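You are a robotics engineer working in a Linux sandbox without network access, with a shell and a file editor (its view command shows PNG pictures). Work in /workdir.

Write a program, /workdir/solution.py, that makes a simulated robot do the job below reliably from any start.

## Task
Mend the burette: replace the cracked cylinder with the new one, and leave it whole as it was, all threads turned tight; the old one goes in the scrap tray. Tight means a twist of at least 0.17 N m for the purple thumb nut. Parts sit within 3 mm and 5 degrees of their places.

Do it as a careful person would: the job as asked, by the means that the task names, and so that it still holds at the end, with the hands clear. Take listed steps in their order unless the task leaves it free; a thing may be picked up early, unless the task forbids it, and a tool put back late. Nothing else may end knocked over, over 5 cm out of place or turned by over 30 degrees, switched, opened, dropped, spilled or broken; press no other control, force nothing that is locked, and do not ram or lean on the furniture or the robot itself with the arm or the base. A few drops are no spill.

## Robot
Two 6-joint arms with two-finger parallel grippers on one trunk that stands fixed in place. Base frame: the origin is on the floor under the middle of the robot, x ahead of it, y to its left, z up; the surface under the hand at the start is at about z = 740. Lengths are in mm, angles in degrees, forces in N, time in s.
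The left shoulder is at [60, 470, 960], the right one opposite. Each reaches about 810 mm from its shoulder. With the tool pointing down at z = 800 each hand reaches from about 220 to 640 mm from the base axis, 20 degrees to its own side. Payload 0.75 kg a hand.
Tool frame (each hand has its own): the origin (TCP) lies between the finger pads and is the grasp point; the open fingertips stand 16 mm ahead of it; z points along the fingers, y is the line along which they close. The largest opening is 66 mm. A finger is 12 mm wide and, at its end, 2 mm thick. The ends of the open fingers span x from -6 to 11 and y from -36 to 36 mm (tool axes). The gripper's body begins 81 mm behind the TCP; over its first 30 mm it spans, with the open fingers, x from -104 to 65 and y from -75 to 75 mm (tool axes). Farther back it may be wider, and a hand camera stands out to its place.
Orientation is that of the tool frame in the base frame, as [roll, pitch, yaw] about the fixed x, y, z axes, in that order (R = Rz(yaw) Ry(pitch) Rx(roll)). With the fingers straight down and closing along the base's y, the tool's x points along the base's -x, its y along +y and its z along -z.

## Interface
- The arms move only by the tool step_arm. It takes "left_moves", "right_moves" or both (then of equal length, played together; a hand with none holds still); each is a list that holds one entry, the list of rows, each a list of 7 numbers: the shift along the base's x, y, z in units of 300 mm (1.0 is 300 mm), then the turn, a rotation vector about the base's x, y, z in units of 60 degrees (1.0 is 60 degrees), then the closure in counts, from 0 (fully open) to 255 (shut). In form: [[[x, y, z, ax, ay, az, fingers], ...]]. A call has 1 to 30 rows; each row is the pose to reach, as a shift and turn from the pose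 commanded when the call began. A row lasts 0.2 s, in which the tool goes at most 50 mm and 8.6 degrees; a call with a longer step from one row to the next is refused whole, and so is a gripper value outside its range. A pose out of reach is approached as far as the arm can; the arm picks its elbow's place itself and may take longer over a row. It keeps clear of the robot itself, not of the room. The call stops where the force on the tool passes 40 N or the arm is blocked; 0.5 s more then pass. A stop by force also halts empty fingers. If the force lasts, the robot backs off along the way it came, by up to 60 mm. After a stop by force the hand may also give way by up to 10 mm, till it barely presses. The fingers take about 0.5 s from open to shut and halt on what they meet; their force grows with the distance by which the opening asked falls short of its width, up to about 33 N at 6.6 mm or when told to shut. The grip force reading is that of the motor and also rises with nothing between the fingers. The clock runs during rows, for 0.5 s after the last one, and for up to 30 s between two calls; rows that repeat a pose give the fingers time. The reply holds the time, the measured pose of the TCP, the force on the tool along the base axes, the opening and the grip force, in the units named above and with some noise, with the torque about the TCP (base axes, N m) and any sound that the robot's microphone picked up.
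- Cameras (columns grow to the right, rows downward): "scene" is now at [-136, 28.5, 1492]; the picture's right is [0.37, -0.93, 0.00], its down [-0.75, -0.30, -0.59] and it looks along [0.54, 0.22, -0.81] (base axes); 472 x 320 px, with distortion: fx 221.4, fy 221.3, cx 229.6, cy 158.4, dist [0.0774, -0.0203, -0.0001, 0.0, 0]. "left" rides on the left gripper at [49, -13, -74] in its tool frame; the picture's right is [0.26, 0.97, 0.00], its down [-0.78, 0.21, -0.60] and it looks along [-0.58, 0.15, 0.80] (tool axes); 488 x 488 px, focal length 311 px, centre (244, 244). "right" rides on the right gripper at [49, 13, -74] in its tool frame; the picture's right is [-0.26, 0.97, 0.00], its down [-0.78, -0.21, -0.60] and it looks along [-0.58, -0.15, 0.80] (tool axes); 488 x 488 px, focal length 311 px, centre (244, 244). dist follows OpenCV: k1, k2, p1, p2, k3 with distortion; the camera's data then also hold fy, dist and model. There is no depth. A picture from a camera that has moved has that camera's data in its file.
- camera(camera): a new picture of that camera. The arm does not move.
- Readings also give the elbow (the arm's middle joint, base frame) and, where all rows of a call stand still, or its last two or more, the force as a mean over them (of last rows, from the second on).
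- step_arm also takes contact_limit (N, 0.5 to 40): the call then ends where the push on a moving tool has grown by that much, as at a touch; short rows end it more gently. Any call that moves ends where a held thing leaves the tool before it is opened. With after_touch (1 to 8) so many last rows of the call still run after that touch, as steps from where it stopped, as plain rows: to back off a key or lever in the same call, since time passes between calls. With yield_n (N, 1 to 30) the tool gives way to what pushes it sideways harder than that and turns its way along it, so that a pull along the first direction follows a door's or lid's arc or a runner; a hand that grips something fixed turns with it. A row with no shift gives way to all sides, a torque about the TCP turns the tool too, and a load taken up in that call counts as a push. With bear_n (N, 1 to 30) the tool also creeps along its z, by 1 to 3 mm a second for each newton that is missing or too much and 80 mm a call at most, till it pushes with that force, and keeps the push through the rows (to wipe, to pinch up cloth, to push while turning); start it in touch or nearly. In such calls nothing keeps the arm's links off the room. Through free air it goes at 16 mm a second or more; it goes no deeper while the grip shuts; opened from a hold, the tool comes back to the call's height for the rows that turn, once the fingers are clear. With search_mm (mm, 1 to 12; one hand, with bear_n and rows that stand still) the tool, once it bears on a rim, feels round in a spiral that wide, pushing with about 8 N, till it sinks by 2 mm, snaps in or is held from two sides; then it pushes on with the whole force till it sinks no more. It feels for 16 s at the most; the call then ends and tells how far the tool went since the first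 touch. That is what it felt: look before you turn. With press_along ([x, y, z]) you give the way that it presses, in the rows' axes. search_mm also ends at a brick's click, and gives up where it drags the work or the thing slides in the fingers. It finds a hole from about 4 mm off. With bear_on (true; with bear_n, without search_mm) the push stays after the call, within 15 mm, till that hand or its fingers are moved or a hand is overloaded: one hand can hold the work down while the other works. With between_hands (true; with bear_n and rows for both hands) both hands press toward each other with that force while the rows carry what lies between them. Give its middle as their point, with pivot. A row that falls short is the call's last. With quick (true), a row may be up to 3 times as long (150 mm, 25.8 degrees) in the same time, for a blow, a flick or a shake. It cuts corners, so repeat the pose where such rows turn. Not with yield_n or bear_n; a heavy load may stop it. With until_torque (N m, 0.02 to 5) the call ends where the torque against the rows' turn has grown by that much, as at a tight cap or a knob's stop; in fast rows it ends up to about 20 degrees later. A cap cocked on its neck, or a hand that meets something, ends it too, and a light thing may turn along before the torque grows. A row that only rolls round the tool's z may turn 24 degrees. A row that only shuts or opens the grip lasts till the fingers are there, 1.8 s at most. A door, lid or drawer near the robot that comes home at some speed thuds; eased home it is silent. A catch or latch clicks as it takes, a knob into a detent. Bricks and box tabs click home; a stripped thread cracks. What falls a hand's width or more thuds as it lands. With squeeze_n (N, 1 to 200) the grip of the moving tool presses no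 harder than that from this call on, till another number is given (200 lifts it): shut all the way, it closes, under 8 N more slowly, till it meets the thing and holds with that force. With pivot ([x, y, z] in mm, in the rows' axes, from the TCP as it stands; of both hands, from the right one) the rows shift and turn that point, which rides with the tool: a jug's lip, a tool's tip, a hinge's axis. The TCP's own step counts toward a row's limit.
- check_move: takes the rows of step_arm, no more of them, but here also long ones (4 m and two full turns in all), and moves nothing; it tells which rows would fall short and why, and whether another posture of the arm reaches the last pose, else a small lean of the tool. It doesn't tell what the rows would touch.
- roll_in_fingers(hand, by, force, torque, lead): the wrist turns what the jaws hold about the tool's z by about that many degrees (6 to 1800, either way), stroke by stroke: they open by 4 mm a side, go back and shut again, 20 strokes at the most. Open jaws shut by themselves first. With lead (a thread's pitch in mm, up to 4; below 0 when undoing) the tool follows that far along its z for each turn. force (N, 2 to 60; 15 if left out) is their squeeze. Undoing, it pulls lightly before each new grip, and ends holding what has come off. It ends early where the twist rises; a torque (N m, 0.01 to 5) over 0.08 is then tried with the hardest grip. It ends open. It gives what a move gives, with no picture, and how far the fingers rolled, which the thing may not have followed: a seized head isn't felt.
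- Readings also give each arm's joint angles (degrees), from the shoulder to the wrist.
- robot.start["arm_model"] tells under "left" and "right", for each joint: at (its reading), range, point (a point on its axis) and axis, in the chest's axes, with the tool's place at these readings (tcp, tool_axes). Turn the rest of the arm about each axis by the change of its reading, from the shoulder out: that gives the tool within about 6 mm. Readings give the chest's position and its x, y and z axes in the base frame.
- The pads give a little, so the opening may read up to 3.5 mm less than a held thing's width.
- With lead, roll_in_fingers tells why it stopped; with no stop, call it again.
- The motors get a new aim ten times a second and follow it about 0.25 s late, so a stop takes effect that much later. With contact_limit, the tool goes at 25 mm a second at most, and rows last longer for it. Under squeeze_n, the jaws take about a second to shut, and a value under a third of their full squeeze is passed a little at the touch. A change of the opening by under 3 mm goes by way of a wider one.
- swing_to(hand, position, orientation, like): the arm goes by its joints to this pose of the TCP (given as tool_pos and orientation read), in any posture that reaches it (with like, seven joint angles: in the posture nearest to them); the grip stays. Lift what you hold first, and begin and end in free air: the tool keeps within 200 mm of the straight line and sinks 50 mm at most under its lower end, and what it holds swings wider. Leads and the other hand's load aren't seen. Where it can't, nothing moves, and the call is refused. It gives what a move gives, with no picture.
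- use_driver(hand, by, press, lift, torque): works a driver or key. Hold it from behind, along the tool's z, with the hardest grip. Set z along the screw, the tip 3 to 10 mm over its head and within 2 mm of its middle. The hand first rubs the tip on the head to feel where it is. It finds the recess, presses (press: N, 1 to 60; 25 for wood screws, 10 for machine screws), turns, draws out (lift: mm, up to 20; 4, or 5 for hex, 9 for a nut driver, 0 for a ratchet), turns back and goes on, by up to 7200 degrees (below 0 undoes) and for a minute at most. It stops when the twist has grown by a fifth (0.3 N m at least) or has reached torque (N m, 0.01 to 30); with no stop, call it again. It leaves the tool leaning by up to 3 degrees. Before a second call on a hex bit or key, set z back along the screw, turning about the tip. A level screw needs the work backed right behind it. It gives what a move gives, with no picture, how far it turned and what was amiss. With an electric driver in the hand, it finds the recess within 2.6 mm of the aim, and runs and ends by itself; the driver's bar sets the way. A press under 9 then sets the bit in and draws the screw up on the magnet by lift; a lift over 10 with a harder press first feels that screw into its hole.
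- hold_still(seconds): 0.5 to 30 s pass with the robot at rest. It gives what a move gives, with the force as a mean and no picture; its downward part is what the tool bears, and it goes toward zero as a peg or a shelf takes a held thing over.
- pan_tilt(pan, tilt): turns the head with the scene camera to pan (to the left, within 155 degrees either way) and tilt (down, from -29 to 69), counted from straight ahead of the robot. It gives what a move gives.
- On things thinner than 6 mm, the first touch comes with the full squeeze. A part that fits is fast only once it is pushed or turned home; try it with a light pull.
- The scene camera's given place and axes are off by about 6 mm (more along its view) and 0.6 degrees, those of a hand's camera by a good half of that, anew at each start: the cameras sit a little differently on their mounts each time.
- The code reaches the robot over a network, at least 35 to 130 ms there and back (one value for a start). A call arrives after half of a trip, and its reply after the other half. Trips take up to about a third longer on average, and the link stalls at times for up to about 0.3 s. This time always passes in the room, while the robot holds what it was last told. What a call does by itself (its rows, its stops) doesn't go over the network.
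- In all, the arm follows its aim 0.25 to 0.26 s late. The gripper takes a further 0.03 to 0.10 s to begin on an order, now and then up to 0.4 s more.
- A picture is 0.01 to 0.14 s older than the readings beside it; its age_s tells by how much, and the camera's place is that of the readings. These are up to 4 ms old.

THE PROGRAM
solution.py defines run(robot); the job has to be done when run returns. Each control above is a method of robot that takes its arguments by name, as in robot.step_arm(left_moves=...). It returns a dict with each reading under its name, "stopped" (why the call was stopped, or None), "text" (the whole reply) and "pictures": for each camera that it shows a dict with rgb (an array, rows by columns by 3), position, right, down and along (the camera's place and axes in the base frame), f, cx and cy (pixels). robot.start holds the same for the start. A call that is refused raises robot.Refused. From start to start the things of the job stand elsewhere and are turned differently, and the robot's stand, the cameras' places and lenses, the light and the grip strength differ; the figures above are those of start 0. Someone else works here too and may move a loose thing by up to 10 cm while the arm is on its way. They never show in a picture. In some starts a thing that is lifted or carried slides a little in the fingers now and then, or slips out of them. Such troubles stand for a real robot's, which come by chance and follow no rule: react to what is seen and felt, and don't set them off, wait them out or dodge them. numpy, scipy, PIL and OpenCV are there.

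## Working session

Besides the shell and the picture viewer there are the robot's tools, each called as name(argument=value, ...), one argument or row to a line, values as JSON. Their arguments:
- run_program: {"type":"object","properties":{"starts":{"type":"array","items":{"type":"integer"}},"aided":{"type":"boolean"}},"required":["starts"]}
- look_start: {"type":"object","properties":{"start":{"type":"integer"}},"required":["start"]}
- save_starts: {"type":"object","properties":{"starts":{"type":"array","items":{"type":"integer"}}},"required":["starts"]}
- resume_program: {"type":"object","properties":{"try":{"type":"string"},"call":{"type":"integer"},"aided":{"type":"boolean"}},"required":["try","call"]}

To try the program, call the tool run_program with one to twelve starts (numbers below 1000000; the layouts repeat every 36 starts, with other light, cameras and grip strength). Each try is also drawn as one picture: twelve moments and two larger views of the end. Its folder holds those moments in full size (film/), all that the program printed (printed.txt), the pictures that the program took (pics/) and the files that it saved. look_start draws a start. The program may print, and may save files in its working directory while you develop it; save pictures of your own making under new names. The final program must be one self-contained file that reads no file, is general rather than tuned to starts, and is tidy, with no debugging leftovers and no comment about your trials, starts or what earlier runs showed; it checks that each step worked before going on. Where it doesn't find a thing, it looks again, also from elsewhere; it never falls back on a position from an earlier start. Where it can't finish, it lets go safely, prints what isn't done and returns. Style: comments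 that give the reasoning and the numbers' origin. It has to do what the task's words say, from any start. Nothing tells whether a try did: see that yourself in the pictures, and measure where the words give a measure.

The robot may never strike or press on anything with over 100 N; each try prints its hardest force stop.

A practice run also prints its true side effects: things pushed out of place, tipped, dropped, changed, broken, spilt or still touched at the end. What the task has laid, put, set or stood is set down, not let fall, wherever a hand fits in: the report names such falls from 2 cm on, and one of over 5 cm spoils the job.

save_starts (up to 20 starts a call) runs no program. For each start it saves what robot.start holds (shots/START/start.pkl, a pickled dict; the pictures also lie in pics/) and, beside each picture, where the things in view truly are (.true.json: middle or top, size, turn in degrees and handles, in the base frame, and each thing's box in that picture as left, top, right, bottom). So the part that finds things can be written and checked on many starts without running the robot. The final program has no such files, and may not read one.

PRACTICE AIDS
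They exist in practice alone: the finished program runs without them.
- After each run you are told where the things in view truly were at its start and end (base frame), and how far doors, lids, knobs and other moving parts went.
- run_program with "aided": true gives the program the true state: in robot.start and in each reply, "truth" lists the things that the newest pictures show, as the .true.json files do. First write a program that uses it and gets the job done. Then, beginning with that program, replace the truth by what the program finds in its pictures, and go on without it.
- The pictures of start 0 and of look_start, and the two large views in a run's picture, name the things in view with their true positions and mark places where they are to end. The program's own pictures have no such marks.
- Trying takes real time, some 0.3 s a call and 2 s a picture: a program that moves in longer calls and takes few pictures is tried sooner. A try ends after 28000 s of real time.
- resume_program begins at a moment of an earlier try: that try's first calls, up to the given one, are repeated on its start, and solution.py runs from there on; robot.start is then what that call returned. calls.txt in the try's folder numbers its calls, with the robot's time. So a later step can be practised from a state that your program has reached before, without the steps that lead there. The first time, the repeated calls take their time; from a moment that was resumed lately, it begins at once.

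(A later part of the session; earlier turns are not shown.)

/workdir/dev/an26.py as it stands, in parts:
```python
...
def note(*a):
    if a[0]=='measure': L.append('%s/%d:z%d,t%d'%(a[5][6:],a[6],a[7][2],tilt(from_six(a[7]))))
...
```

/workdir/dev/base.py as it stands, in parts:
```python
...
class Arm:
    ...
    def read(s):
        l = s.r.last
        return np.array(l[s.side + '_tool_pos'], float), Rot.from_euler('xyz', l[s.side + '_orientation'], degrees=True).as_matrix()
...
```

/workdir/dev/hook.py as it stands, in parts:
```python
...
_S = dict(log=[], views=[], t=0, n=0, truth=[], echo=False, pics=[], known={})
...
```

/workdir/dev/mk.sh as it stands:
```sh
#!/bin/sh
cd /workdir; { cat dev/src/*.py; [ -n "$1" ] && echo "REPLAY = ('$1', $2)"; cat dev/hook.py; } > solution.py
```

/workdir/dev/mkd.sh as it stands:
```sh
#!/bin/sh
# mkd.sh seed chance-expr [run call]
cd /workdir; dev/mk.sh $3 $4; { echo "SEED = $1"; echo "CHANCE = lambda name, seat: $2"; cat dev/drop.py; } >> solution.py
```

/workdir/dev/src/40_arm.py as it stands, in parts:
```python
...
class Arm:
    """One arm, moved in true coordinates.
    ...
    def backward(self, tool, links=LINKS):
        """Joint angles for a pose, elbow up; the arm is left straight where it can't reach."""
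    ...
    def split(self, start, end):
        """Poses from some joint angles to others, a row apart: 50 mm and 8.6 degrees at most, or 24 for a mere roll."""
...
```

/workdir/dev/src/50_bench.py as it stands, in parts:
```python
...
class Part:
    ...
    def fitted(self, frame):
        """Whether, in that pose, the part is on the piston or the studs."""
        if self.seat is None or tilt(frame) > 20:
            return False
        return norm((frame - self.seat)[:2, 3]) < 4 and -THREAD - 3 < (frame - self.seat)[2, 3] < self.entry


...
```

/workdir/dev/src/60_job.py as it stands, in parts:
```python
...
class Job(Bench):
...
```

run_program(
  starts=[4010,5005,5011,5012,5013,5014,5015,5016,5017,5018,5019,5020],
)

```text
start 4010: the program ran to its end; ended at 649 s after 395 calls; force stops 0; side effects: none; picture: runs/032_start4010/film.png
truly, at the start (base frame, mm): new cylinder middle [524.0, 133.0, 770.0], turned 24.0 degrees; valve head middle [450.0, 170.0, 841.0], turned -90.0 degrees; purple thumb nut middle [450.0, 214.0, 850.0], turned -90.0 degrees; purple thumb nut middle [450.0, 126.0, 850.0], turned -90.0 degrees; cracked cylinder middle [450.0, 170.0, 798.0], turned -90.0 degrees; scrap top [350.0, -10.0, 744.0], turned -90.0 degrees; scrap tray middle [350.0, -10.0, 754.0], turned -90.0 degrees; burette leaflet middle [747.0, 143.0, 873.0], turned -91.0 degrees; folded purple works t-shirt middle [457.0, 655.0, 769.0], turned -89.0 degrees
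truly, at the end (base frame, mm): new cylinder middle [450.0, 170.0, 798.0], turned -90.0 degrees; valve head middle [450.0, 169.0, 841.0], turned -91.0 degrees; purple thumb nut middle [450.0, 214.0, 850.0], turned 98.0 degrees; purple thumb nut middle [450.0, 126.0, 850.0], turned 108.0 degrees; cracked cylinder middle [350.0, -12.0, 774.0], turned -75.0 degrees; scrap top [350.0, -10.0, 744.0], turned -90.0 degrees; folded purple works t-shirt middle [457.0, 655.0, 769.0], turned -89.0 degrees; folded purple works t-shirt middle [452.0, 657.0, 749.0], turned -91.0 degrees
The burette is mended.

start 5005: the program ran to its end; ended at 832 s after 501 calls; force stops 0; side effects: none; picture: runs/032_start5005/film.png
truly, at the start (base frame, mm): new cylinder middle [362.0, -96.0, 770.0], turned -20.0 degrees; valve head middle [450.0, 20.0, 841.0], turned -90.0 degrees; purple thumb nut middle [450.0, 64.0, 850.0], turned -90.0 degrees; purple thumb nut middle [450.0, -24.0, 850.0], turned -90.0 degrees; cracked cylinder middle [450.0, 20.0, 798.0], turned -90.0 degrees; scrap top [530.0, -177.0, 744.0], turned 166.0 degrees; scrap tray middle [530.0, -177.0, 754.0], turned 166.0 degrees
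truly, at the end (base frame, mm): new cylinder middle [450.0, 20.0, 798.0], turned -92.0 degrees; valve head middle [450.0, 20.0, 841.0], turned -91.0 degrees; purple thumb nut middle [450.0, 64.0, 850.0], turned 81.0 degrees; purple thumb nut middle [450.0, -24.0, 850.0], turned 123.0 degrees; cracked cylinder middle [532.0, -176.0, 774.0], turned -135.0 degrees; scrap top [530.0, -177.0, 744.0], turned 166.0 degrees; folded purple works t-shirt middle [457.0, 505.0, 769.0], turned -89.0 degrees; folded purple works t-shirt middle [452.0, 507.0, 749.0], turned -91.0 degrees; scrap tray middle [530.0, -177.0, 754.0], turned 166.0 degrees
The burette is mended.

start 5011: the program ran to its end; ended at 726 s after 444 calls; force stops 0; side effects: none; picture: runs/032_start5011/film.png
truly, at the start (base frame, mm): new cylinder middle [605.0, -57.0, 770.0], turned 4.0 degrees; valve head middle [450.0, 120.0, 841.0], turned -90.0 degrees; purple thumb nut middle [450.0, 164.0, 850.0], turned -90.0 degrees; purple thumb nut middle [450.0, 76.0, 850.0], turned -90.0 degrees; cracked cylinder middle [450.0, 120.0, 798.0], turned -90.0 degrees; scrap top [383.0, -19.0, 744.0], turned 158.0 degrees; scrap tray middle [383.0, -19.0, 754.0], turned 158.0 degrees; folded purple works t-shirt middle [457.0, 605.0, 769.0], turned -89.0 degrees
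truly, at the end (base frame, mm): valve head middle [450.0, 120.0, 841.0], turned -91.0 degrees; purple thumb nut middle [450.0, 164.0, 850.0], turned 94.0 degrees; purple thumb nut middle [450.0, 76.0, 850.0], turned 76.0 degrees; cracked cylinder middle [383.0, -21.0, 774.0], turned -67.0 degrees; scrap top [383.0, -19.0, 744.0], turned 158.0 degrees; folded purple works t-shirt middle [457.0, 605.0, 769.0], turned -89.0 degrees; folded purple works t-shirt middle [452.0, 607.0, 749.0], turned -91.0 degrees
The burette is mended.

start 5012: the program ran to its end; ended at 696 s after 413 calls; force stops 0; side effects: none; picture: runs/032_start5012/film.png
truly, at the start (base frame, mm): new cylinder middle [487.0, 274.0, 770.0], turned 83.0 degrees; valve head middle [450.0, 170.0, 841.0], turned -90.0 degrees; purple thumb nut middle [450.0, 214.0, 850.0], turned -90.0 degrees; purple thumb nut middle [450.0, 126.0, 850.0], turned -90.0 degrees; cracked cylinder middle [450.0, 170.0, 798.0], turned -90.0 degrees; scrap top [425.0, -13.0, 744.0], turned 12.0 degrees; scrap tray middle [425.0, -13.0, 754.0], turned 12.0 degrees; folded purple works t-shirt middle [457.0, 655.0, 769.0], turned -89.0 degrees; folded purple works t-shirt middle [452.0, 657.0, 749.0], turned -91.0 degrees
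truly, at the end (base frame, mm): new cylinder middle [450.0, 169.0, 798.0], turned -92.0 degrees; valve head middle [450.0, 170.0, 841.0], turned -91.0 degrees; purple thumb nut middle [450.0, 214.0, 850.0], turned 89.0 degrees; purple thumb nut middle [450.0, 126.0, 850.0], turned 72.0 degrees; cracked cylinder middle [425.0, -14.0, 774.0], turned -48.0 degrees; scrap top [425.0, -13.0, 744.0], turned 12.0 degrees; folded purple works t-shirt middle [457.0, 655.0, 769.0], turned -89.0 degrees; folded purple works t-shirt middle [452.0, 657.0, 749.0], turned -91.0 degrees
The burette is mended.

start 5013: the program ran to its end; ended at 662 s after 419 calls; force stops 0; side effects: none; picture: runs/032_start5013/film.png
truly, at the start (base frame, mm): new cylinder middle [557.0, -146.0, 770.0], turned 6.0 degrees; valve head middle [450.0, -80.0, 841.0], turned -90.0 degrees; purple thumb nut middle [450.0, -36.0, 850.0], turned -90.0 degrees; purple thumb nut middle [450.0, -124.0, 850.0], turned -90.0 degrees; cracked cylinder middle [450.0, -80.0, 798.0], turned -90.0 degrees; scrap top [350.0, -260.0, 744.0], turned -90.0 degrees; scrap tray middle [350.0, -260.0, 754.0], turned -90.0 degrees
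truly, at the end (base frame, mm): new cylinder middle [450.0, -81.0, 798.0], turned -89.0 degrees; valve head middle [450.0, -80.0, 841.0], turned -91.0 degrees; purple thumb nut middle [450.0, -36.0, 850.0], turned 105.0 degrees; purple thumb nut middle [450.0, -124.0, 850.0], turned 78.0 degrees; cracked cylinder middle [350.0, -260.0, 774.0], turned -135.0 degrees; scrap top [350.0, -260.0, 744.0], turned -90.0 degrees; folded purple works t-shirt middle [457.0, 405.0, 769.0], turned -89.0 degrees; folded purple works t-shirt middle [452.0, 407.0, 749.0], turned -91.0 degrees; scrap tray middle [350.0, -260.0, 754.0], turned -90.0 degrees
The burette is mended.

start 5014: the program ran to its end; ended at 711 s after 438 calls; force stops 0; side effects: none; picture: runs/032_start5014/film.png
truly, at the start (base frame, mm): new cylinder middle [566.0, -100.0, 770.0], turned -141.0 degrees; valve head middle [450.0, 120.0, 841.0], turned -90.0 degrees; purple thumb nut middle [450.0, 164.0, 850.0], turned -90.0 degrees; purple thumb nut middle [450.0, 76.0, 850.0], turned -90.0 degrees; cracked cylinder middle [450.0, 120.0, 798.0], turned -90.0 degrees; scrap top [409.0, -65.0, 744.0], turned -75.0 degrees; scrap tray middle [409.0, -65.0, 754.0], turned -75.0 degrees; burette leaflet middle [676.0, 155.0, 873.0], turned -85.0 degrees
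truly, at the end (base frame, mm): new cylinder middle [450.0, 120.0, 798.0], turned -89.0 degrees; valve head middle [450.0, 120.0, 841.0], turned -91.0 degrees; purple thumb nut middle [450.0, 164.0, 850.0], turned 93.0 degrees; purple thumb nut middle [450.0, 76.0, 850.0], turned 94.0 degrees; cracked cylinder middle [410.0, -67.0, 774.0], turned -60.0 degrees; scrap top [409.0, -65.0, 744.0], turned -75.0 degrees; folded purple works t-shirt middle [457.0, 605.0, 769.0], turned -89.0 degrees; folded purple works t-shirt middle [452.0, 607.0, 749.0], turned -91.0 degrees
The burette is mended.

start 5015: the program ran to its end; ended at 746 s after 440 calls; force stops 0; side effects: none; picture: runs/032_start5015/film.png
truly, at the start (base frame, mm): new cylinder middle [597.0, 154.0, 770.0], turned 169.0 degrees; valve head middle [500.0, 120.0, 841.0], turned -90.0 degrees; purple thumb nut middle [500.0, 164.0, 850.0], turned -90.0 degrees; purple thumb nut middle [500.0, 76.0, 850.0], turned -90.0 degrees; cracked cylinder middle [500.0, 120.0, 798.0], turned -90.0 degrees; scrap top [596.0, -113.0, 744.0], turned 84.0 degrees
truly, at the end (base frame, mm): new cylinder middle [500.0, 120.0, 798.0], turned -90.0 degrees; valve head middle [500.0, 119.0, 841.0], turned -90.0 degrees; purple thumb nut middle [500.0, 164.0, 850.0], turned 76.0 degrees; purple thumb nut middle [500.0, 76.0, 850.0], turned 115.0 degrees; cracked cylinder middle [598.0, -112.0, 774.0], turned -105.0 degrees; scrap top [596.0, -113.0, 744.0], turned 84.0 degrees; folded purple works t-shirt middle [507.0, 605.0, 769.0], turned -89.0 degrees; folded purple works t-shirt middle [502.0, 607.0, 749.0], turned -91.0 degrees
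The burette is mended.

start 5016: the program ran to its end; ended at 668 s after 413 calls; force stops 0; side effects: none; picture: runs/032_start5016/film.png
truly, at the start (base frame, mm): new cylinder middle [558.0, 13.0, 770.0], turned 91.0 degrees; valve head middle [500.0, 170.0, 841.0], turned -90.0 degrees; purple thumb nut middle [500.0, 214.0, 850.0], turned -90.0 degrees; purple thumb nut middle [500.0, 126.0, 850.0], turned -90.0 degrees; cracked cylinder middle [500.0, 170.0, 798.0], turned -90.0 degrees; scrap top [400.0, -10.0, 744.0], turned -90.0 degrees; scrap tray middle [400.0, -10.0, 754.0], turned -90.0 degrees
truly, at the end (base frame, mm): new cylinder middle [500.0, 170.0, 798.0], turned -89.0 degrees; valve head middle [500.0, 170.0, 841.0], turned -90.0 degrees; purple thumb nut middle [500.0, 214.0, 850.0], turned 85.0 degrees; purple thumb nut middle [500.0, 126.0, 850.0], turned 69.0 degrees; cracked cylinder middle [400.0, -12.0, 774.0], turned -75.0 degrees; scrap top [400.0, -10.0, 744.0], turned -90.0 degrees; folded purple works t-shirt middle [507.0, 655.0, 769.0], turned -89.0 degrees; folded purple works t-shirt middle [502.0, 657.0, 749.0], turned -91.0 degrees
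Trying again: the valve head is not where it was.
The burette is mended.

start 5017: the program ran to its end; ended at 641 s after 397 calls; force stops 0; side effects: none; picture: runs/032_start5017/film.png
truly, at the start (base frame, mm): new cylinder middle [435.0, 292.0, 770.0], turned 89.0 degrees; valve head middle [450.0, 170.0, 841.0], turned -90.0 degrees; purple thumb nut middle [450.0, 214.0, 850.0], turned -90.0 degrees; purple thumb nut middle [450.0, 126.0, 850.0], turned -90.0 degrees; cracked cylinder middle [450.0, 170.0, 798.0], turned -90.0 degrees; scrap top [350.0, -10.0, 744.0], turned -90.0 degrees; scrap tray middle [350.0, -10.0, 754.0], turned -90.0 degrees; burette leaflet middle [685.0, 198.0, 873.0], turned -82.0 degrees; folded purple works t-shirt middle [457.0, 655.0, 769.0], turned -89.0 degrees
truly, at the end (base frame, mm): new cylinder middle [449.0, 170.0, 798.0], turned -90.0 degrees; valve head middle [450.0, 170.0, 841.0], turned -91.0 degrees; purple thumb nut middle [450.0, 214.0, 850.0], turned 92.0 degrees; purple thumb nut middle [450.0, 126.0, 850.0], turned 77.0 degrees; cracked cylinder middle [351.0, -11.0, 774.0], turned -60.0 degrees; scrap top [350.0, -10.0, 744.0], turned -90.0 degrees; folded purple works t-shirt middle [457.0, 655.0, 769.0], turned -89.0 degrees; folded purple works t-shirt middle [452.0, 657.0, 749.0], turned -91.0 degrees
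Trying again: the valve head is not where it was.
The burette is mended.

start 5018: the program ran to its end; ended at 664 s after 416 calls; force stops 0; side effects: none; picture: runs/032_start5018/film.png
truly, at the start (base frame, mm): new cylinder middle [524.0, 133.0, 770.0], turned 24.0 degrees; valve head middle [450.0, 170.0, 841.0], turned -90.0 degrees; purple thumb nut middle [450.0, 214.0, 850.0], turned -90.0 degrees; purple thumb nut middle [450.0, 126.0, 850.0], turned -90.0 degrees; cracked cylinder middle [450.0, 170.0, 798.0], turned -90.0 degrees; scrap top [350.0, -10.0, 744.0], turned -90.0 degrees; scrap tray middle [350.0, -10.0, 754.0], turned -90.0 degrees; folded purple works t-shirt middle [457.0, 655.0, 769.0], turned -89.0 degrees; burette leaflet middle [747.0, 143.0, 873.0], turned -91.0 degrees
truly, at the end (base frame, mm): new cylinder middle [450.0, 169.0, 798.0], turned -90.0 degrees; valve head middle [450.0, 169.0, 841.0], turned -91.0 degrees; purple thumb nut middle [450.0, 214.0, 850.0], turned 99.0 degrees; purple thumb nut middle [450.0, 126.0, 850.0], turned 71.0 degrees; cracked cylinder middle [351.0, -13.0, 774.0], turned -75.0 degrees; scrap top [350.0, -10.0, 744.0], turned -90.0 degrees; folded purple works t-shirt middle [457.0, 655.0, 769.0], turned -89.0 degrees; folded purple works t-shirt middle [452.0, 657.0, 749.0], turned -91.0 degrees
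The burette is mended.

start 5019: the program ran to its end; ended at 714 s after 443 calls; force stops 0; side effects: none; picture: runs/032_start5019/film.png
truly, at the start (base frame, mm): new cylinder middle [536.0, -98.0, 770.0], turned -139.0 degrees; valve head middle [450.0, 70.0, 841.0], turned -90.0 degrees; purple thumb nut middle [450.0, 114.0, 850.0], turned -90.0 degrees; purple thumb nut middle [450.0, 26.0, 850.0], turned -90.0 degrees; cracked cylinder middle [450.0, 70.0, 798.0], turned -90.0 degrees; scrap top [377.0, -55.0, 744.0], turned -43.0 degrees; scrap tray middle [377.0, -55.0, 754.0], turned -43.0 degrees; burette leaflet middle [753.0, 57.0, 873.0], turned -81.0 degrees; folded purple works t-shirt middle [457.0, 555.0, 769.0], turned -89.0 degrees
truly, at the end (base frame, mm): new cylinder middle [450.0, 70.0, 798.0], turned -89.0 degrees; valve head middle [450.0, 70.0, 841.0], turned -91.0 degrees; purple thumb nut middle [450.0, 114.0, 850.0], turned 80.0 degrees; purple thumb nut middle [450.0, 26.0, 850.0], turned 174.0 degrees; cracked cylinder middle [378.0, -56.0, 774.0], turned -58.0 degrees; scrap top [377.0, -55.0, 744.0], turned -43.0 degrees; folded purple works t-shirt middle [457.0, 555.0, 769.0], turned -89.0 degrees; folded purple works t-shirt middle [452.0, 557.0, 749.0], turned -91.0 degrees
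Trying again: the right thumb nut is not where it was.
The burette is mended.

start 5020: the program ran to its end; ended at 744 s after 462 calls; force stops 0; side effects: none; picture: runs/032_start5020/film.png
truly, at the start (base frame, mm): new cylinder middle [431.0, -48.0, 770.0], turned 137.0 degrees; valve head middle [450.0, 70.0, 841.0], turned -90.0 degrees; purple thumb nut middle [450.0, 114.0, 850.0], turned -90.0 degrees; purple thumb nut middle [450.0, 26.0, 850.0], turned -90.0 degrees; cracked cylinder middle [450.0, 70.0, 798.0], turned -90.0 degrees; scrap top [529.0, -112.0, 744.0], turned -97.0 degrees; scrap tray middle [529.0, -112.0, 754.0], turned -97.0 degrees
truly, at the end (base frame, mm): new cylinder middle [450.0, 70.0, 798.0], turned -92.0 degrees; valve head middle [450.0, 69.0, 841.0], turned -90.0 degrees; purple thumb nut middle [450.0, 114.0, 850.0], turned 75.0 degrees; purple thumb nut middle [450.0, 26.0, 850.0], turned 104.0 degrees; cracked cylinder middle [529.0, -113.0, 774.0], turned -120.0 degrees; scrap top [529.0, -112.0, 744.0], turned -97.0 degrees; folded purple works t-shirt middle [457.0, 555.0, 769.0], turned -89.0 degrees; folded purple works t-shirt middle [452.0, 557.0, 749.0], turned -91.0 degrees
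Trying again: the left arm was stopped: stopped in row 10 (left hand): the held thing left the tool; the commanded pose is now the measured one.
The burette is mended.
```

```bash
cd /workdir && cat > dev/tight2.py <<'E'
import re,glob,sys,numpy as np
R=[]
for f in sorted(sum((glob.glob(f'/workdir/runs/{a}*/dbg.txt') for a in sys.argv[1:]),[])):
    t=open(f).read()
    for seg in re.split(r' put \w+ thumb nut',t)[1:]:
        m=re.findall(r'tighten tool .* q6 (\S+) gap (\S+) (\S+) \[.*?\] \[(.*?)\]',seg)
        if not m: continue
        tw=np.array([float(x[3].split(',')[2]) for x in m]); h=re.findall(r'height (\S+)',seg)
        R.append((f.split('/')[-2],tw[-1],tw[-5:].tolist(),float(h[-1]),len(tw),float(m[-1][1])))
print(len(R),'ends below full:',[r for r in R if r[1]<0.445])
print('height range',min(r[3] for r in R),max(r[3] for r in R))
R.sort(key=lambda r:r[2][-2] if len(r[2])>1 else 0)
for r in R[:6]: print(r)
print('max',sorted(r[1].item() for r in R)[-4:])
E
python3 dev/tight2.py 028 029 030 031 032
```

```text
112 ends below full: []
height range -1.39 1.02
('031_start5002', np.float64(0.47), [0.11, 0.14, 0.3, 0.14, 0.47], 0.05, 22, 23.2)
('029_start4016', np.float64(0.46), [0.28, 0.18, 0.35, 0.15, 0.46], 0.27, 22, 23.3)
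('032_start5017', np.float64(0.56), [0.44, 0.42, 0.33, 0.15, 0.56], 0.26, 25, 23.3)
('030_start4022', np.float64(0.51), [0.37, 0.41, 0.44, 0.21, 0.51], -0.25, 25, 23.3)
('031_start5001', np.float64(0.47), [0.35, 0.39, 0.25, 0.24, 0.47], 0.14, 24, 23.2)
('028_start4004', np.float64(0.47), [0.06, 0.16, 0.14, 0.29, 0.47], 0.02, 21, 23.1)
max [0.54, 0.56, 0.57, 0.58]
```

```bash
cd /workdir && cp dev/drop.py dev/drop_twist.py && cat > dev/drop.py <<'E'

# ---- forced drops
_put, _call = Job.put, Arm.call
def put(self, place):
    if 'rng' not in _S:
        _S['rng'] = np.random.default_rng(int(abs(sum(_S['start']['left_tool_pos']) + sum(_S['start']['left_wrist_force'])) * 10) + SEED); _S['dropped'] = set()
    key = (self.held.name, self.held.fitted(place))
    if key not in _S['dropped'] and not self.held.fell:
        _S['dropped'].add(key)
        if _S['rng'].random() < CHANCE(*key): _S['drop'] = int(_S['rng'].integers(6, 13))
    return _put(self, place)
_send = Arm.send
def send(self, steps, **o):
    if 'drop' in _S:
        poses, last = [], self.backward(self.aim)
        for aim, g in steps: poses += self.split(last, aim); last = aim
        k = min(_S.pop('drop'), len(poses) - 2); js = [self.backward(p) for p in poses]
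        note('FORCED DROP', k, len(poses))
        return _send(self, [*((j, g) for j in js[:k]), (js[k], g + 9), *[(js[k + 1], g + 9)] * 2, *[(js[k + 1], g)] * 2]) or 'held thing left the tool'
    return _send(self, steps, **o)
Job.put, Arm.send = put, send
Job.tighten = lambda self, nut: True
E
dev/mkd.sh 5 "0.8 if 'cyl' in name else 0.35"
```

```text
(no output)
```

run_program(
  starts=[2,5,7,8,10,12,14,18,20,23,27,33],
  aided=true,
)

```text
start 2: the program ran to its end; ended at 740 s after 424 calls; force stops 0; side effects: none; picture: runs/033_start2/film.png
truly, at the start (base frame, mm): new cylinder middle [469.0, -81.0, 770.0], turned -156.0 degrees; valve head middle [500.0, 170.0, 841.0], turned -90.0 degrees; purple thumb nut middle [500.0, 214.0, 850.0], turned -90.0 degrees; purple thumb nut middle [500.0, 126.0, 850.0], turned -90.0 degrees; cracked cylinder middle [500.0, 170.0, 798.0], turned -90.0 degrees; scrap top [434.0, 20.0, 744.0], turned 158.0 degrees; scrap tray middle [434.0, 20.0, 754.0], turned 158.0 degrees
truly, at the end (base frame, mm): new cylinder middle [501.0, 170.0, 798.0], turned -90.0 degrees; valve head middle [500.0, 170.0, 841.0], turned -90.0 degrees; purple thumb nut middle [500.0, 214.0, 856.0], turned -30.0 degrees; purple thumb nut middle [500.0, 126.0, 856.0], turned -162.0 degrees; cracked cylinder middle [454.0, 7.0, 774.0], turned 82.0 degrees; scrap top [453.0, 6.0, 744.0], turned 155.0 degrees; folded purple works t-shirt middle [507.0, 655.0, 769.0], turned -89.0 degrees; folded purple works t-shirt middle [502.0, 657.0, 749.0], turned -91.0 degrees
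Trying again: the left arm was stopped: held thing left the tool.
Trying again: the left arm was stopped: held thing left the tool.
Trying again: the left arm was stopped: held thing left the tool.
Trying again: something is in the left hand's way.
Trying again: the cracked cylinder is not where it was.
Trying again: the cracked cylinder is not where it was.
Trying again: the right arm was stopped: held thing left the tool.
Trying again: the new cylinder is not where it was.
Trying again: the right thumb nut is not where it was.
The burette is mended.

start 5: the program ran to its end; ended at 513 s after 200 calls; force stops 0; side effects: pb cracked was dropped, not set down; picture: runs/033_start5/film.png
truly, at the start (base frame, mm): new cylinder middle [466.0, -73.0, 770.0], turned 120.0 degrees; valve head middle [450.0, 120.0, 841.0], turned -90.0 degrees; purple thumb nut middle [450.0, 164.0, 850.0], turned -90.0 degrees; purple thumb nut middle [450.0, 76.0, 850.0], turned -90.0 degrees; cracked cylinder middle [450.0, 120.0, 798.0], turned -90.0 degrees; scrap top [350.0, -60.0, 744.0], turned -90.0 degrees; scrap tray middle [350.0, -60.0, 754.0], turned -90.0 degrees
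truly, at the end (base frame, mm): new cylinder middle [466.0, -73.0, 770.0], turned 120.0 degrees; valve head middle [395.0, 324.0, 753.0], turned -90.0 degrees; purple thumb nut middle [306.0, 98.0, 747.0], turned 129.0 degrees; purple thumb nut middle [318.0, 190.0, 747.0], turned 135.0 degrees; cracked cylinder middle [427.0, 5.0, 755.0], turned 0.0 degrees; scrap top [350.0, -60.0, 744.0], turned -90.0 degrees; folded purple works t-shirt middle [457.0, 605.0, 769.0], turned -89.0 degrees; folded purple works t-shirt middle [452.0, 607.0, 749.0], turned -91.0 degrees
Trying again: the left arm was stopped: held thing left the tool.
Trying again: no grip on the cracked cylinder is free and in reach.
Trying again: no grip on the cracked cylinder is free and in reach.
Trying again: no grip on the cracked cylinder is free and in reach.
Trying again: no grip on the cracked cylinder is free and in reach.
Trying again: no grip on the cracked cylinder is free and in reach.
Trying again: no grip on the cracked cylinder is free and in reach.
Trying again: no grip on the cracked cylinder is free and in reach.
Trying again: no grip on the cracked cylinder is free and in reach.
Trying again: no grip on the cracked cylinder is free and in reach.
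Trying again: no grip on the cracked cylinder is free and in reach.
Trying again: no grip on the cracked cylinder is free and in reach.
Trying again: no grip on the cracked cylinder is free and in reach.
Trying again: no grip on the cracked cylinder is free and in reach.
Trying again: no grip on the cracked cylinder is free and in reach.
Trying again: no grip on the cracked cylinder is free and in reach.
Giving up: no grip on the cracked cylinder is free and in reach. Not done: put the cracked cylinder in the scrap tray; fit the new cylinder; turn its scale to the front; put the valve head back; put the left thumb nut back and tighten it; put the right thumb nut back and tighten it.

start 7: the program ran to its end; ended at 982 s after 443 calls; force stops 0; side effects: none; picture: runs/033_start7/film.png
truly, at the start (base frame, mm): new cylinder middle [605.0, -57.0, 770.0], turned 4.0 degrees; valve head middle [450.0, 120.0, 841.0], turned -90.0 degrees; purple thumb nut middle [450.0, 164.0, 850.0], turned -90.0 degrees; purple thumb nut middle [450.0, 76.0, 850.0], turned -90.0 degrees; cracked cylinder middle [450.0, 120.0, 798.0], turned -90.0 degrees; scrap top [383.0, -19.0, 744.0], turned 158.0 degrees; scrap tray middle [383.0, -19.0, 754.0], turned 158.0 degrees
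truly, at the end (base frame, mm): new cylinder middle [450.0, 120.0, 798.0], turned -91.0 degrees; valve head middle [474.0, 231.0, 768.0], turned -64.0 degrees; purple thumb nut middle [306.0, 95.0, 747.0], turned 175.0 degrees; purple thumb nut middle [318.0, 186.0, 747.0], turned 141.0 degrees; cracked cylinder middle [382.0, -20.0, 774.0], turned 27.0 degrees; scrap top [383.0, -19.0, 744.0], turned 158.0 degrees; folded purple works t-shirt middle [458.0, 603.0, 769.0], turned -89.0 degrees; folded purple works t-shirt middle [453.0, 608.0, 749.0], turned -92.0 degrees
Trying again: the left arm was stopped: held thing left the tool.
Trying again: no grip on the left thumb nut is free and in reach.
Trying again: no grip on the left thumb nut is free and in reach.
Trying again: the left arm was stopped: held thing left the tool.
Trying again: the right arm was stopped: held thing left the tool.
Trying again: the left arm was stopped: held thing left the tool.
Trying again: the valve head is nowhere to be seen.
Trying again: the valve head is nowhere to be seen.
Trying again: the valve head is nowhere to be seen.
Giving up: the valve head is nowhere to be seen. Not done: put the valve head back; put the left thumb nut back and tighten it; put the right thumb nut back and tighten it.

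start 8: the program ran to its end; ended at 4418 s after 1400 calls; force stops 0; side effects: pb cracked was dropped, not set down; picture: runs/033_start8/film.png
truly, at the start (base frame, mm): new cylinder middle [487.0, 274.0, 770.0], turned 83.0 degrees; valve head middle [450.0, 170.0, 841.0], turned -90.0 degrees; purple thumb nut middle [450.0, 214.0, 850.0], turned -90.0 degrees; purple thumb nut middle [450.0, 126.0, 850.0], turned -90.0 degrees; cracked cylinder middle [450.0, 170.0, 798.0], turned -90.0 degrees; scrap top [425.0, -13.0, 744.0], turned 12.0 degrees; scrap tray middle [425.0, -13.0, 754.0], turned 12.0 degrees
truly, at the end (base frame, mm): new cylinder middle [487.0, 274.0, 770.0], turned 83.0 degrees; valve head middle [407.0, 374.0, 753.0], turned -90.0 degrees; purple thumb nut middle [302.0, 178.0, 747.0], turned 135.0 degrees; purple thumb nut middle [381.0, 126.0, 747.0], turned -140.0 degrees; cracked cylinder middle [421.0, -16.0, 774.0], turned -47.0 degrees; scrap top [425.0, -13.0, 744.0], turned 12.0 degrees; folded purple works t-shirt middle [457.0, 655.0, 769.0], turned -89.0 degrees; folded purple works t-shirt middle [452.0, 657.0, 749.0], turned -91.0 degrees
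Trying again: the left arm was stopped: held thing left the tool.
Trying again: the cracked cylinder does not come off.
Trying again: the cracked cylinder does not come off.
Trying again: the cracked cylinder does not come off.
Trying again: the left arm was stopped: held thing left the tool.
Trying again: the cracked cylinder is not where it was.
Trying again: the cracked cylinder is nowhere to be seen.
Trying again: the cracked cylinder is nowhere to be seen.
Trying again: the cracked cylinder is not where it was.
Trying again: the cracked cylinder is not where it was.
Trying again: the cracked cylinder is nowhere to be seen.
Trying again: the cracked cylinder is not where it was.
Trying again: the cracked cylinder is not where it was.
Trying again: the cracked cylinder is nowhere to be seen.
Trying again: the cracked cylinder is nowhere to be seen.
Trying again: the cracked cylinder is not where it was.
Trying again: the cracked cylinder is not where it was.
Trying again: the cracked cylinder is nowhere to be seen.
Trying again: the cracked cylinder is nowhere to be seen.
Trying again: the cracked cylinder is nowhere to be seen.
Trying again: the cracked cylinder is nowhere to be seen.
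Trying again: the cracked cylinder is not where it was.
Trying again: the cracked cylinder is nowhere to be seen.
Trying again: the cracked cylinder is not where it was.
Trying again: the cracked cylinder is nowhere to be seen.
Trying again: the cracked cylinder is nowhere to be seen.
Trying again: the cracked cylinder is nowhere to be seen.
Trying again: the cracked cylinder is not where it was.
Trying again: the cracked cylinder is not where it was.
Trying again: the cracked cylinder is nowhere to be seen.
Trying again: the cracked cylinder is not where it was.
Trying again: the cracked cylinder is not where it was.
Trying again: the cracked cylinder is nowhere to be seen.
Trying again: the cracked cylinder is nowhere to be seen.
Trying again: the cracked cylinder is nowhere to be seen.
Trying again: the cracked cylinder is not where it was.
Giving up: the cracked cylinder is nowhere to be seen. Not done: put the cracked cylinder in the scrap tray; fit the new cylinder; turn its scale to the front; put the valve head back; put the left thumb nut back and tighten it; put the right thumb nut back and tighten it.

start 10: the program ran to its end; ended at 520 s after 238 calls; force stops 0; side effects: none; picture: runs/033_start10/film.png
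truly, at the start (base frame, mm): new cylinder middle [566.0, -100.0, 770.0], turned -141.0 degrees; valve head middle [450.0, 120.0, 841.0], turned -90.0 degrees; purple thumb nut middle [450.0, 164.0, 850.0], turned -90.0 degrees; purple thumb nut middle [450.0, 76.0, 850.0], turned -90.0 degrees; cracked cylinder middle [450.0, 120.0, 798.0], turned -90.0 degrees; scrap top [409.0, -65.0, 744.0], turned -75.0 degrees; scrap tray middle [409.0, -65.0, 754.0], turned -75.0 degrees; burette leaflet middle [676.0, 155.0, 873.0], turned -85.0 degrees
truly, at the end (base frame, mm): new cylinder middle [566.0, -100.0, 770.0], turned -141.0 degrees; valve head middle [450.0, 120.0, 841.0], turned -90.0 degrees; purple thumb nut middle [323.0, 44.0, 747.0], turned 150.0 degrees; cracked cylinder middle [450.0, 120.0, 798.0], turned -90.0 degrees; scrap top [409.0, -65.0, 744.0], turned -75.0 degrees; folded purple works t-shirt middle [457.0, 605.0, 769.0], turned -89.0 degrees; folded purple works t-shirt middle [452.0, 607.0, 749.0], turned -91.0 degrees
Trying again: the left arm was stopped: held thing left the tool.
Trying again: the left thumb nut is nowhere to be seen.
Trying again: the left thumb nut is nowhere to be seen.
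Trying again: the left thumb nut is nowhere to be seen.
Giving up: the left thumb nut is nowhere to be seen. Not done: take off the left thumb nut; take off the valve head; put the cracked cylinder in the scrap tray; fit the new cylinder; turn its scale to the front; put the valve head back; put the left thumb nut back and tighten it; put the right thumb nut back and tighten it.

start 12: the program ran to its end; ended at 373 s after 188 calls; force stops 0; side effects: none; picture: runs/033_start12/film.png
truly, at the start (base frame, mm): new cylinder middle [558.0, 13.0, 770.0], turned 91.0 degrees; valve head middle [500.0, 170.0, 841.0], turned -90.0 degrees; purple thumb nut middle [500.0, 214.0, 850.0], turned -90.0 degrees; purple thumb nut middle [500.0, 126.0, 850.0], turned -90.0 degrees; cracked cylinder middle [500.0, 170.0, 798.0], turned -90.0 degrees; scrap top [400.0, -10.0, 744.0], turned -90.0 degrees; scrap tray middle [400.0, -10.0, 754.0], turned -90.0 degrees
truly, at the end (base frame, mm): new cylinder middle [609.0, -1.0, 755.0], turned 167.0 degrees; valve head middle [514.0, 312.0, 753.0], turned -91.0 degrees; purple thumb nut middle [361.0, 222.0, 747.0], turned 131.0 degrees; purple thumb nut middle [361.0, 118.0, 747.0], turned 173.0 degrees; cracked cylinder middle [401.0, -12.0, 774.0], turned -75.0 degrees; scrap top [400.0, -10.0, 744.0], turned -90.0 degrees; folded purple works t-shirt middle [507.0, 655.0, 769.0], turned -89.0 degrees; folded purple works t-shirt middle [502.0, 657.0, 749.0], turned -91.0 degrees
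Trying again: the left arm was stopped: held thing left the tool.
Trying again: the left arm was stopped: held thing left the tool.
Trying again: the left arm was stopped: held thing left the tool.
Trying again: no grip on the new cylinder is free and in reach.
Trying again: no grip on the new cylinder is free and in reach.
Trying again: no grip on the new cylinder is free and in reach.
Giving up: no grip on the new cylinder is free and in reach. Not done: fit the new cylinder; turn its scale to the front; put the valve head back; put the left thumb nut back and tighten it; put the right thumb nut back and tighten it.

start 14: the program ran to its end; ended at 625 s after 399 calls; force stops 0; side effects: none; picture: runs/033_start14/film.png
truly, at the start (base frame, mm): new cylinder middle [524.0, 133.0, 770.0], turned 24.0 degrees; valve head middle [450.0, 170.0, 841.0], turned -90.0 degrees; purple thumb nut middle [450.0, 214.0, 850.0], turned -90.0 degrees; purple thumb nut middle [450.0, 126.0, 850.0], turned -90.0 degrees; cracked cylinder middle [450.0, 170.0, 798.0], turned -90.0 degrees; scrap top [350.0, -10.0, 744.0], turned -90.0 degrees; scrap tray middle [350.0, -10.0, 754.0], turned -90.0 degrees
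truly, at the end (base frame, mm): new cylinder middle [450.0, 170.0, 798.0], turned -89.0 degrees; valve head middle [450.0, 169.0, 841.0], turned -90.0 degrees; purple thumb nut middle [450.0, 214.0, 856.0], turned 179.0 degrees; purple thumb nut middle [450.0, 126.0, 856.0], turned 180.0 degrees; cracked cylinder middle [348.0, -11.0, 774.0], turned -76.0 degrees; scrap top [350.0, -10.0, 744.0], turned -90.0 degrees; folded purple works t-shirt middle [457.0, 655.0, 769.0], turned -89.0 degrees; folded purple works t-shirt middle [452.0, 657.0, 749.0], turned -91.0 degrees
Trying again: the cracked cylinder does not come off.
Trying again: the cracked cylinder does not come off.
Trying again: the cracked cylinder does not come off.
Trying again: the cracked cylinder does not come off.
Trying again: the cracked cylinder is not where it was.
Trying again: the left arm was stopped: held thing left the tool.
The burette is mended.

start 18: the program ran to its end; ended at 2611 s after 822 calls; force stops 0; side effects: pb cracked was dropped, not set down; picture: runs/033_start18/film.png
truly, at the start (base frame, mm): new cylinder middle [325.0, 230.0, 770.0], turned 43.0 degrees; valve head middle [500.0, 170.0, 841.0], turned -90.0 degrees; purple thumb nut middle [500.0, 214.0, 850.0], turned -90.0 degrees; purple thumb nut middle [500.0, 126.0, 850.0], turned -90.0 degrees; cracked cylinder middle [500.0, 170.0, 798.0], turned -90.0 degrees; scrap top [447.0, 35.0, 744.0], turned 143.0 degrees; scrap tray middle [447.0, 35.0, 754.0], turned 143.0 degrees; folded purple works t-shirt middle [507.0, 655.0, 769.0], turned -89.0 degrees; folded purple works t-shirt middle [502.0, 657.0, 749.0], turned -91.0 degrees; burette leaflet middle [714.0, 116.0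, 873.0], turned -80.0 degrees
truly, at the end (base frame, mm): new cylinder middle [325.0, 230.0, 770.0], turned 43.0 degrees; valve head middle [484.0, 346.0, 753.0], turned -90.0 degrees; purple thumb nut middle [351.0, 147.0, 747.0], turned -145.0 degrees; purple thumb nut middle [581.0, 42.0, 747.0], turned 45.0 degrees; cracked cylinder middle [467.0, 117.0, 783.0], turned 15.0 degrees; scrap top [447.0, 34.0, 744.0], turned 143.0 degrees; folded purple works t-shirt middle [507.0, 655.0, 769.0], turned -89.0 degrees; folded purple works t-shirt middle [502.0, 657.0, 749.0], turned -91.0 degrees
Trying again: the left arm was stopped: held thing left the tool.
Trying again: the left arm was stopped: held thing left the tool.
Trying again: the left arm was stopped: held thing left the tool.
Trying again: the cracked cylinder is nowhere to be seen.
Trying again: the cracked cylinder is nowhere to be seen.
Trying again: the cracked cylinder is not where it was.
Trying again: the cracked cylinder is nowhere to be seen.
Trying again: the cracked cylinder is nowhere to be seen.
Trying again: the cracked cylinder is not where it was.
Trying again: the cracked cylinder is nowhere to be seen.
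Trying again: the cracked cylinder is nowhere to be seen.
Trying again: the cracked cylinder is nowhere to be seen.
Trying again: the cracked cylinder is nowhere to be seen.
Trying again: the cracked cylinder is nowhere to be seen.
Trying again: the cracked cylinder is nowhere to be seen.
Trying again: the cracked cylinder is nowhere to be seen.
Trying again: the cracked cylinder is nowhere to be seen.
Trying again: the cracked cylinder is nowhere to be seen.
Trying again: the cracked cylinder is nowhere to be seen.
Trying again: the cracked cylinder is nowhere to be seen.
Giving up: the cracked cylinder is nowhere to be seen. Not done: put the cracked cylinder in the scrap tray; fit the new cylinder; turn its scale to the front; put the valve head back; put the left thumb nut back and tighten it; put the right thumb nut back and tighten it.

start 20: the program ran to its end; ended at 2524 s after 782 calls; force stops 0; side effects: pb cracked was dropped, not set down; picture: runs/033_start20/film.png
truly, at the start (base frame, mm): new cylinder middle [443.0, -89.0, 770.0], turned -92.0 degrees; valve head middle [450.0, 120.0, 841.0], turned -90.0 degrees; purple thumb nut middle [450.0, 164.0, 850.0], turned -90.0 degrees; purple thumb nut middle [450.0, 76.0, 850.0], turned -90.0 degrees; cracked cylinder middle [450.0, 120.0, 798.0], turned -90.0 degrees; scrap top [350.0, -60.0, 744.0], turned -90.0 degrees; scrap tray middle [350.0, -60.0, 754.0], turned -90.0 degrees; burette leaflet middle [621.0, 206.0, 873.0], turned -91.0 degrees
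truly, at the end (base frame, mm): new cylinder middle [443.0, -89.0, 770.0], turned -92.0 degrees; valve head middle [413.0, 350.0, 753.0], turned -90.0 degrees; purple thumb nut middle [309.0, 168.0, 747.0], turned -108.0 degrees; purple thumb nut middle [310.0, 79.0, 747.0], turned 137.0 degrees; cracked cylinder middle [371.0, -42.0, 774.0], turned -64.0 degrees; scrap top [350.0, -60.0, 744.0], turned -90.0 degrees; folded purple works t-shirt middle [457.0, 605.0, 769.0], turned -89.0 degrees; folded purple works t-shirt middle [452.0, 607.0, 749.0], turned -91.0 degrees; burette leaflet middle [621.0, 206.0, 873.0], turned -91.0 degrees
Trying again: the left arm was stopped: held thing left the tool.
Trying again: the left arm was stopped: held thing left the tool.
Trying again: the cracked cylinder is nowhere to be seen.
Trying again: the cracked cylinder is nowhere to be seen.
Trying again: the cracked cylinder is nowhere to be seen.
Trying again: the cracked cylinder is nowhere to be seen.
Trying again: the cracked cylinder is nowhere to be seen.
Trying again: the cracked cylinder is nowhere to be seen.
Trying again: the cracked cylinder is nowhere to be seen.
Trying again: the cracked cylinder is nowhere to be seen.
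Trying again: the cracked cylinder is nowhere to be seen.
Trying again: the cracked cylinder is nowhere to be seen.
Trying again: the cracked cylinder is nowhere to be seen.
Trying again: the cracked cylinder is nowhere to be seen.
Trying again: the cracked cylinder is nowhere to be seen.
Trying again: the cracked cylinder is nowhere to be seen.
Trying again: the cracked cylinder is nowhere to be seen.
Giving up: the cracked cylinder is nowhere to be seen. Not done: put the cracked cylinder in the scrap tray; fit the new cylinder; turn its scale to the front; put the valve head back; put the left thumb nut back and tighten it; put the right thumb nut back and tighten it.

start 23: the program ran to its end; ended at 448 s after 194 calls; force stops 0; side effects: pb cracked was dropped, not set down; picture: runs/033_start23/film.png
truly, at the start (base frame, mm): new cylinder middle [571.0, -27.0, 770.0], turned 114.0 degrees; valve head middle [450.0, 170.0, 841.0], turned -90.0 degrees; purple thumb nut middle [450.0, 214.0, 850.0], turned -90.0 degrees; purple thumb nut middle [450.0, 126.0, 850.0], turned -90.0 degrees; cracked cylinder middle [450.0, 170.0, 798.0], turned -90.0 degrees; scrap top [461.0, -20.0, 744.0], turned -116.0 degrees; scrap tray middle [461.0, -20.0, 754.0], turned -116.0 degrees
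truly, at the end (base frame, mm): new cylinder middle [571.0, -27.0, 770.0], turned 114.0 degrees; valve head middle [430.0, 380.0, 753.0], turned -90.0 degrees; purple thumb nut middle [313.0, 110.0, 747.0], turned 127.0 degrees; purple thumb nut middle [312.0, 214.0, 747.0], turned 135.0 degrees; cracked cylinder middle [494.0, 62.0, 755.0], turned 177.0 degrees; scrap top [461.0, -22.0, 744.0], turned -116.0 degrees; folded purple works t-shirt middle [457.0, 655.0, 769.0], turned -89.0 degrees; folded purple works t-shirt middle [452.0, 657.0, 749.0], turned -91.0 degrees
Trying again: the left arm was stopped: held thing left the tool.
Trying again: no grip on the cracked cylinder is free and in reach.
Trying again: no grip on the cracked cylinder is free and in reach.
Trying again: no grip on the cracked cylinder is free and in reach.
Trying again: no grip on the cracked cylinder is free and in reach.
Trying again: no grip on the cracked cylinder is free and in reach.
Trying again: no grip on the cracked cylinder is free and in reach.
Trying again: no grip on the cracked cylinder is free and in reach.
Trying again: no grip on the cracked cylinder is free and in reach.
Trying again: no grip on the cracked cylinder is free and in reach.
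Trying again: no grip on the cracked cylinder is free and in reach.
Trying again: no grip on the cracked cylinder is free and in reach.
Trying again: no grip on the cracked cylinder is free and in reach.
Trying again: no grip on the cracked cylinder is free and in reach.
Trying again: no grip on the cracked cylinder is free and in reach.
Trying again: no grip on the cracked cylinder is free and in reach.
Giving up: no grip on the cracked cylinder is free and in reach. Not done: put the cracked cylinder in the scrap tray; fit the new cylinder; turn its scale to the front; put the valve head back; put the left thumb nut back and tighten it; put the right thumb nut back and tighten it.

start 27: the program ran to its end; ended at 2290 s after 783 calls; force stops 0; side effects: pb cracked on the floor; pb cracked was dropped, not set down; picture: runs/033_start27/film.png
truly, at the start (base frame, mm): new cylinder middle [446.0, 13.0, 770.0], turned 139.0 degrees; valve head middle [500.0, 170.0, 841.0], turned -90.0 degrees; purple thumb nut middle [500.0, 214.0, 850.0], turned -90.0 degrees; purple thumb nut middle [500.0, 126.0, 850.0], turned -90.0 degrees; cracked cylinder middle [500.0, 170.0, 798.0], turned -90.0 degrees; scrap top [581.0, -65.0, 744.0], turned 176.0 degrees; scrap tray middle [581.0, -65.0, 754.0], turned 176.0 degrees
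truly, at the end (base frame, mm): new cylinder middle [446.0, 13.0, 770.0], turned 139.0 degrees; valve head middle [481.0, 379.0, 753.0], turned -90.0 degrees; purple thumb nut middle [362.0, 227.0, 747.0], turned 124.0 degrees; purple thumb nut middle [365.0, 107.0, 747.0], turned 162.0 degrees; scrap top [581.0, -65.0, 744.0], turned 176.0 degrees; folded purple works t-shirt middle [507.0, 655.0, 769.0], turned -89.0 degrees; folded purple works t-shirt middle [502.0, 657.0, 749.0], turned -91.0 degrees
Trying again: the left arm was stopped: held thing left the tool.
Trying again: the cracked cylinder is nowhere to be seen.
Trying again: the cracked cylinder is nowhere to be seen.
Trying again: the cracked cylinder is nowhere to be seen.
Trying again: no grip on the cracked cylinder is free and in reach.
Trying again: the cracked cylinder is nowhere to be seen.
Trying again: the cracked cylinder is nowhere to be seen.
Trying again: the cracked cylinder is nowhere to be seen.
Trying again: the cracked cylinder is nowhere to be seen.
Trying again: the cracked cylinder is nowhere to be seen.
Trying again: the cracked cylinder is nowhere to be seen.
Trying again: the cracked cylinder is nowhere to be seen.
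Trying again: the cracked cylinder is nowhere to be seen.
Trying again: the cracked cylinder is nowhere to be seen.
Trying again: no grip on the cracked cylinder is free and in reach.
Trying again: the cracked cylinder is nowhere to be seen.
Trying again: the cracked cylinder is nowhere to be seen.
Trying again: the cracked cylinder is nowhere to be seen.
Giving up: the cracked cylinder is nowhere to be seen. Not done: put the cracked cylinder in the scrap tray; fit the new cylinder; turn its scale to the front; put the valve head back; put the left thumb nut back and tighten it; put the right thumb nut back and tighten it.

start 33: the program ran to its end; ended at 648 s after 375 calls; force stops 0; side effects: none; picture: runs/033_start33/film.png
truly, at the start (base frame, mm): new cylinder middle [500.0, -185.0, 770.0], turned 85.0 degrees; valve head middle [450.0, 20.0, 841.0], turned -90.0 degrees; purple thumb nut middle [450.0, 64.0, 850.0], turned -90.0 degrees; purple thumb nut middle [450.0, -24.0, 850.0], turned -90.0 degrees; cracked cylinder middle [450.0, 20.0, 798.0], turned -90.0 degrees; scrap top [383.0, -129.0, 744.0], turned 76.0 degrees; scrap tray middle [383.0, -129.0, 754.0], turned 76.0 degrees
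truly, at the end (base frame, mm): new cylinder middle [450.0, 20.0, 798.0], turned -90.0 degrees; valve head middle [451.0, 20.0, 841.0], turned -90.0 degrees; purple thumb nut middle [450.0, 64.0, 856.0], turned -96.0 degrees; purple thumb nut middle [450.0, -24.0, 856.0], turned -124.0 degrees; cracked cylinder middle [383.0, -128.0, 774.0], turned 139.0 degrees; scrap top [383.0, -129.0, 744.0], turned 77.0 degrees; folded purple works t-shirt middle [457.0, 505.0, 769.0], turned -89.0 degrees; folded purple works t-shirt middle [452.0, 507.0, 749.0], turned -91.0 degrees; scrap tray middle [383.0, -129.0, 754.0], turned 77.0 degrees
Trying again: the right arm was stopped: held thing left the tool.
Trying again: the left arm was stopped: held thing left the tool.
Trying again: the left arm was stopped: held thing left the tool.
Trying again: the right arm was stopped: held thing left the tool.
Trying again: the left arm was stopped: held thing left the tool.
The burette is mended.
```

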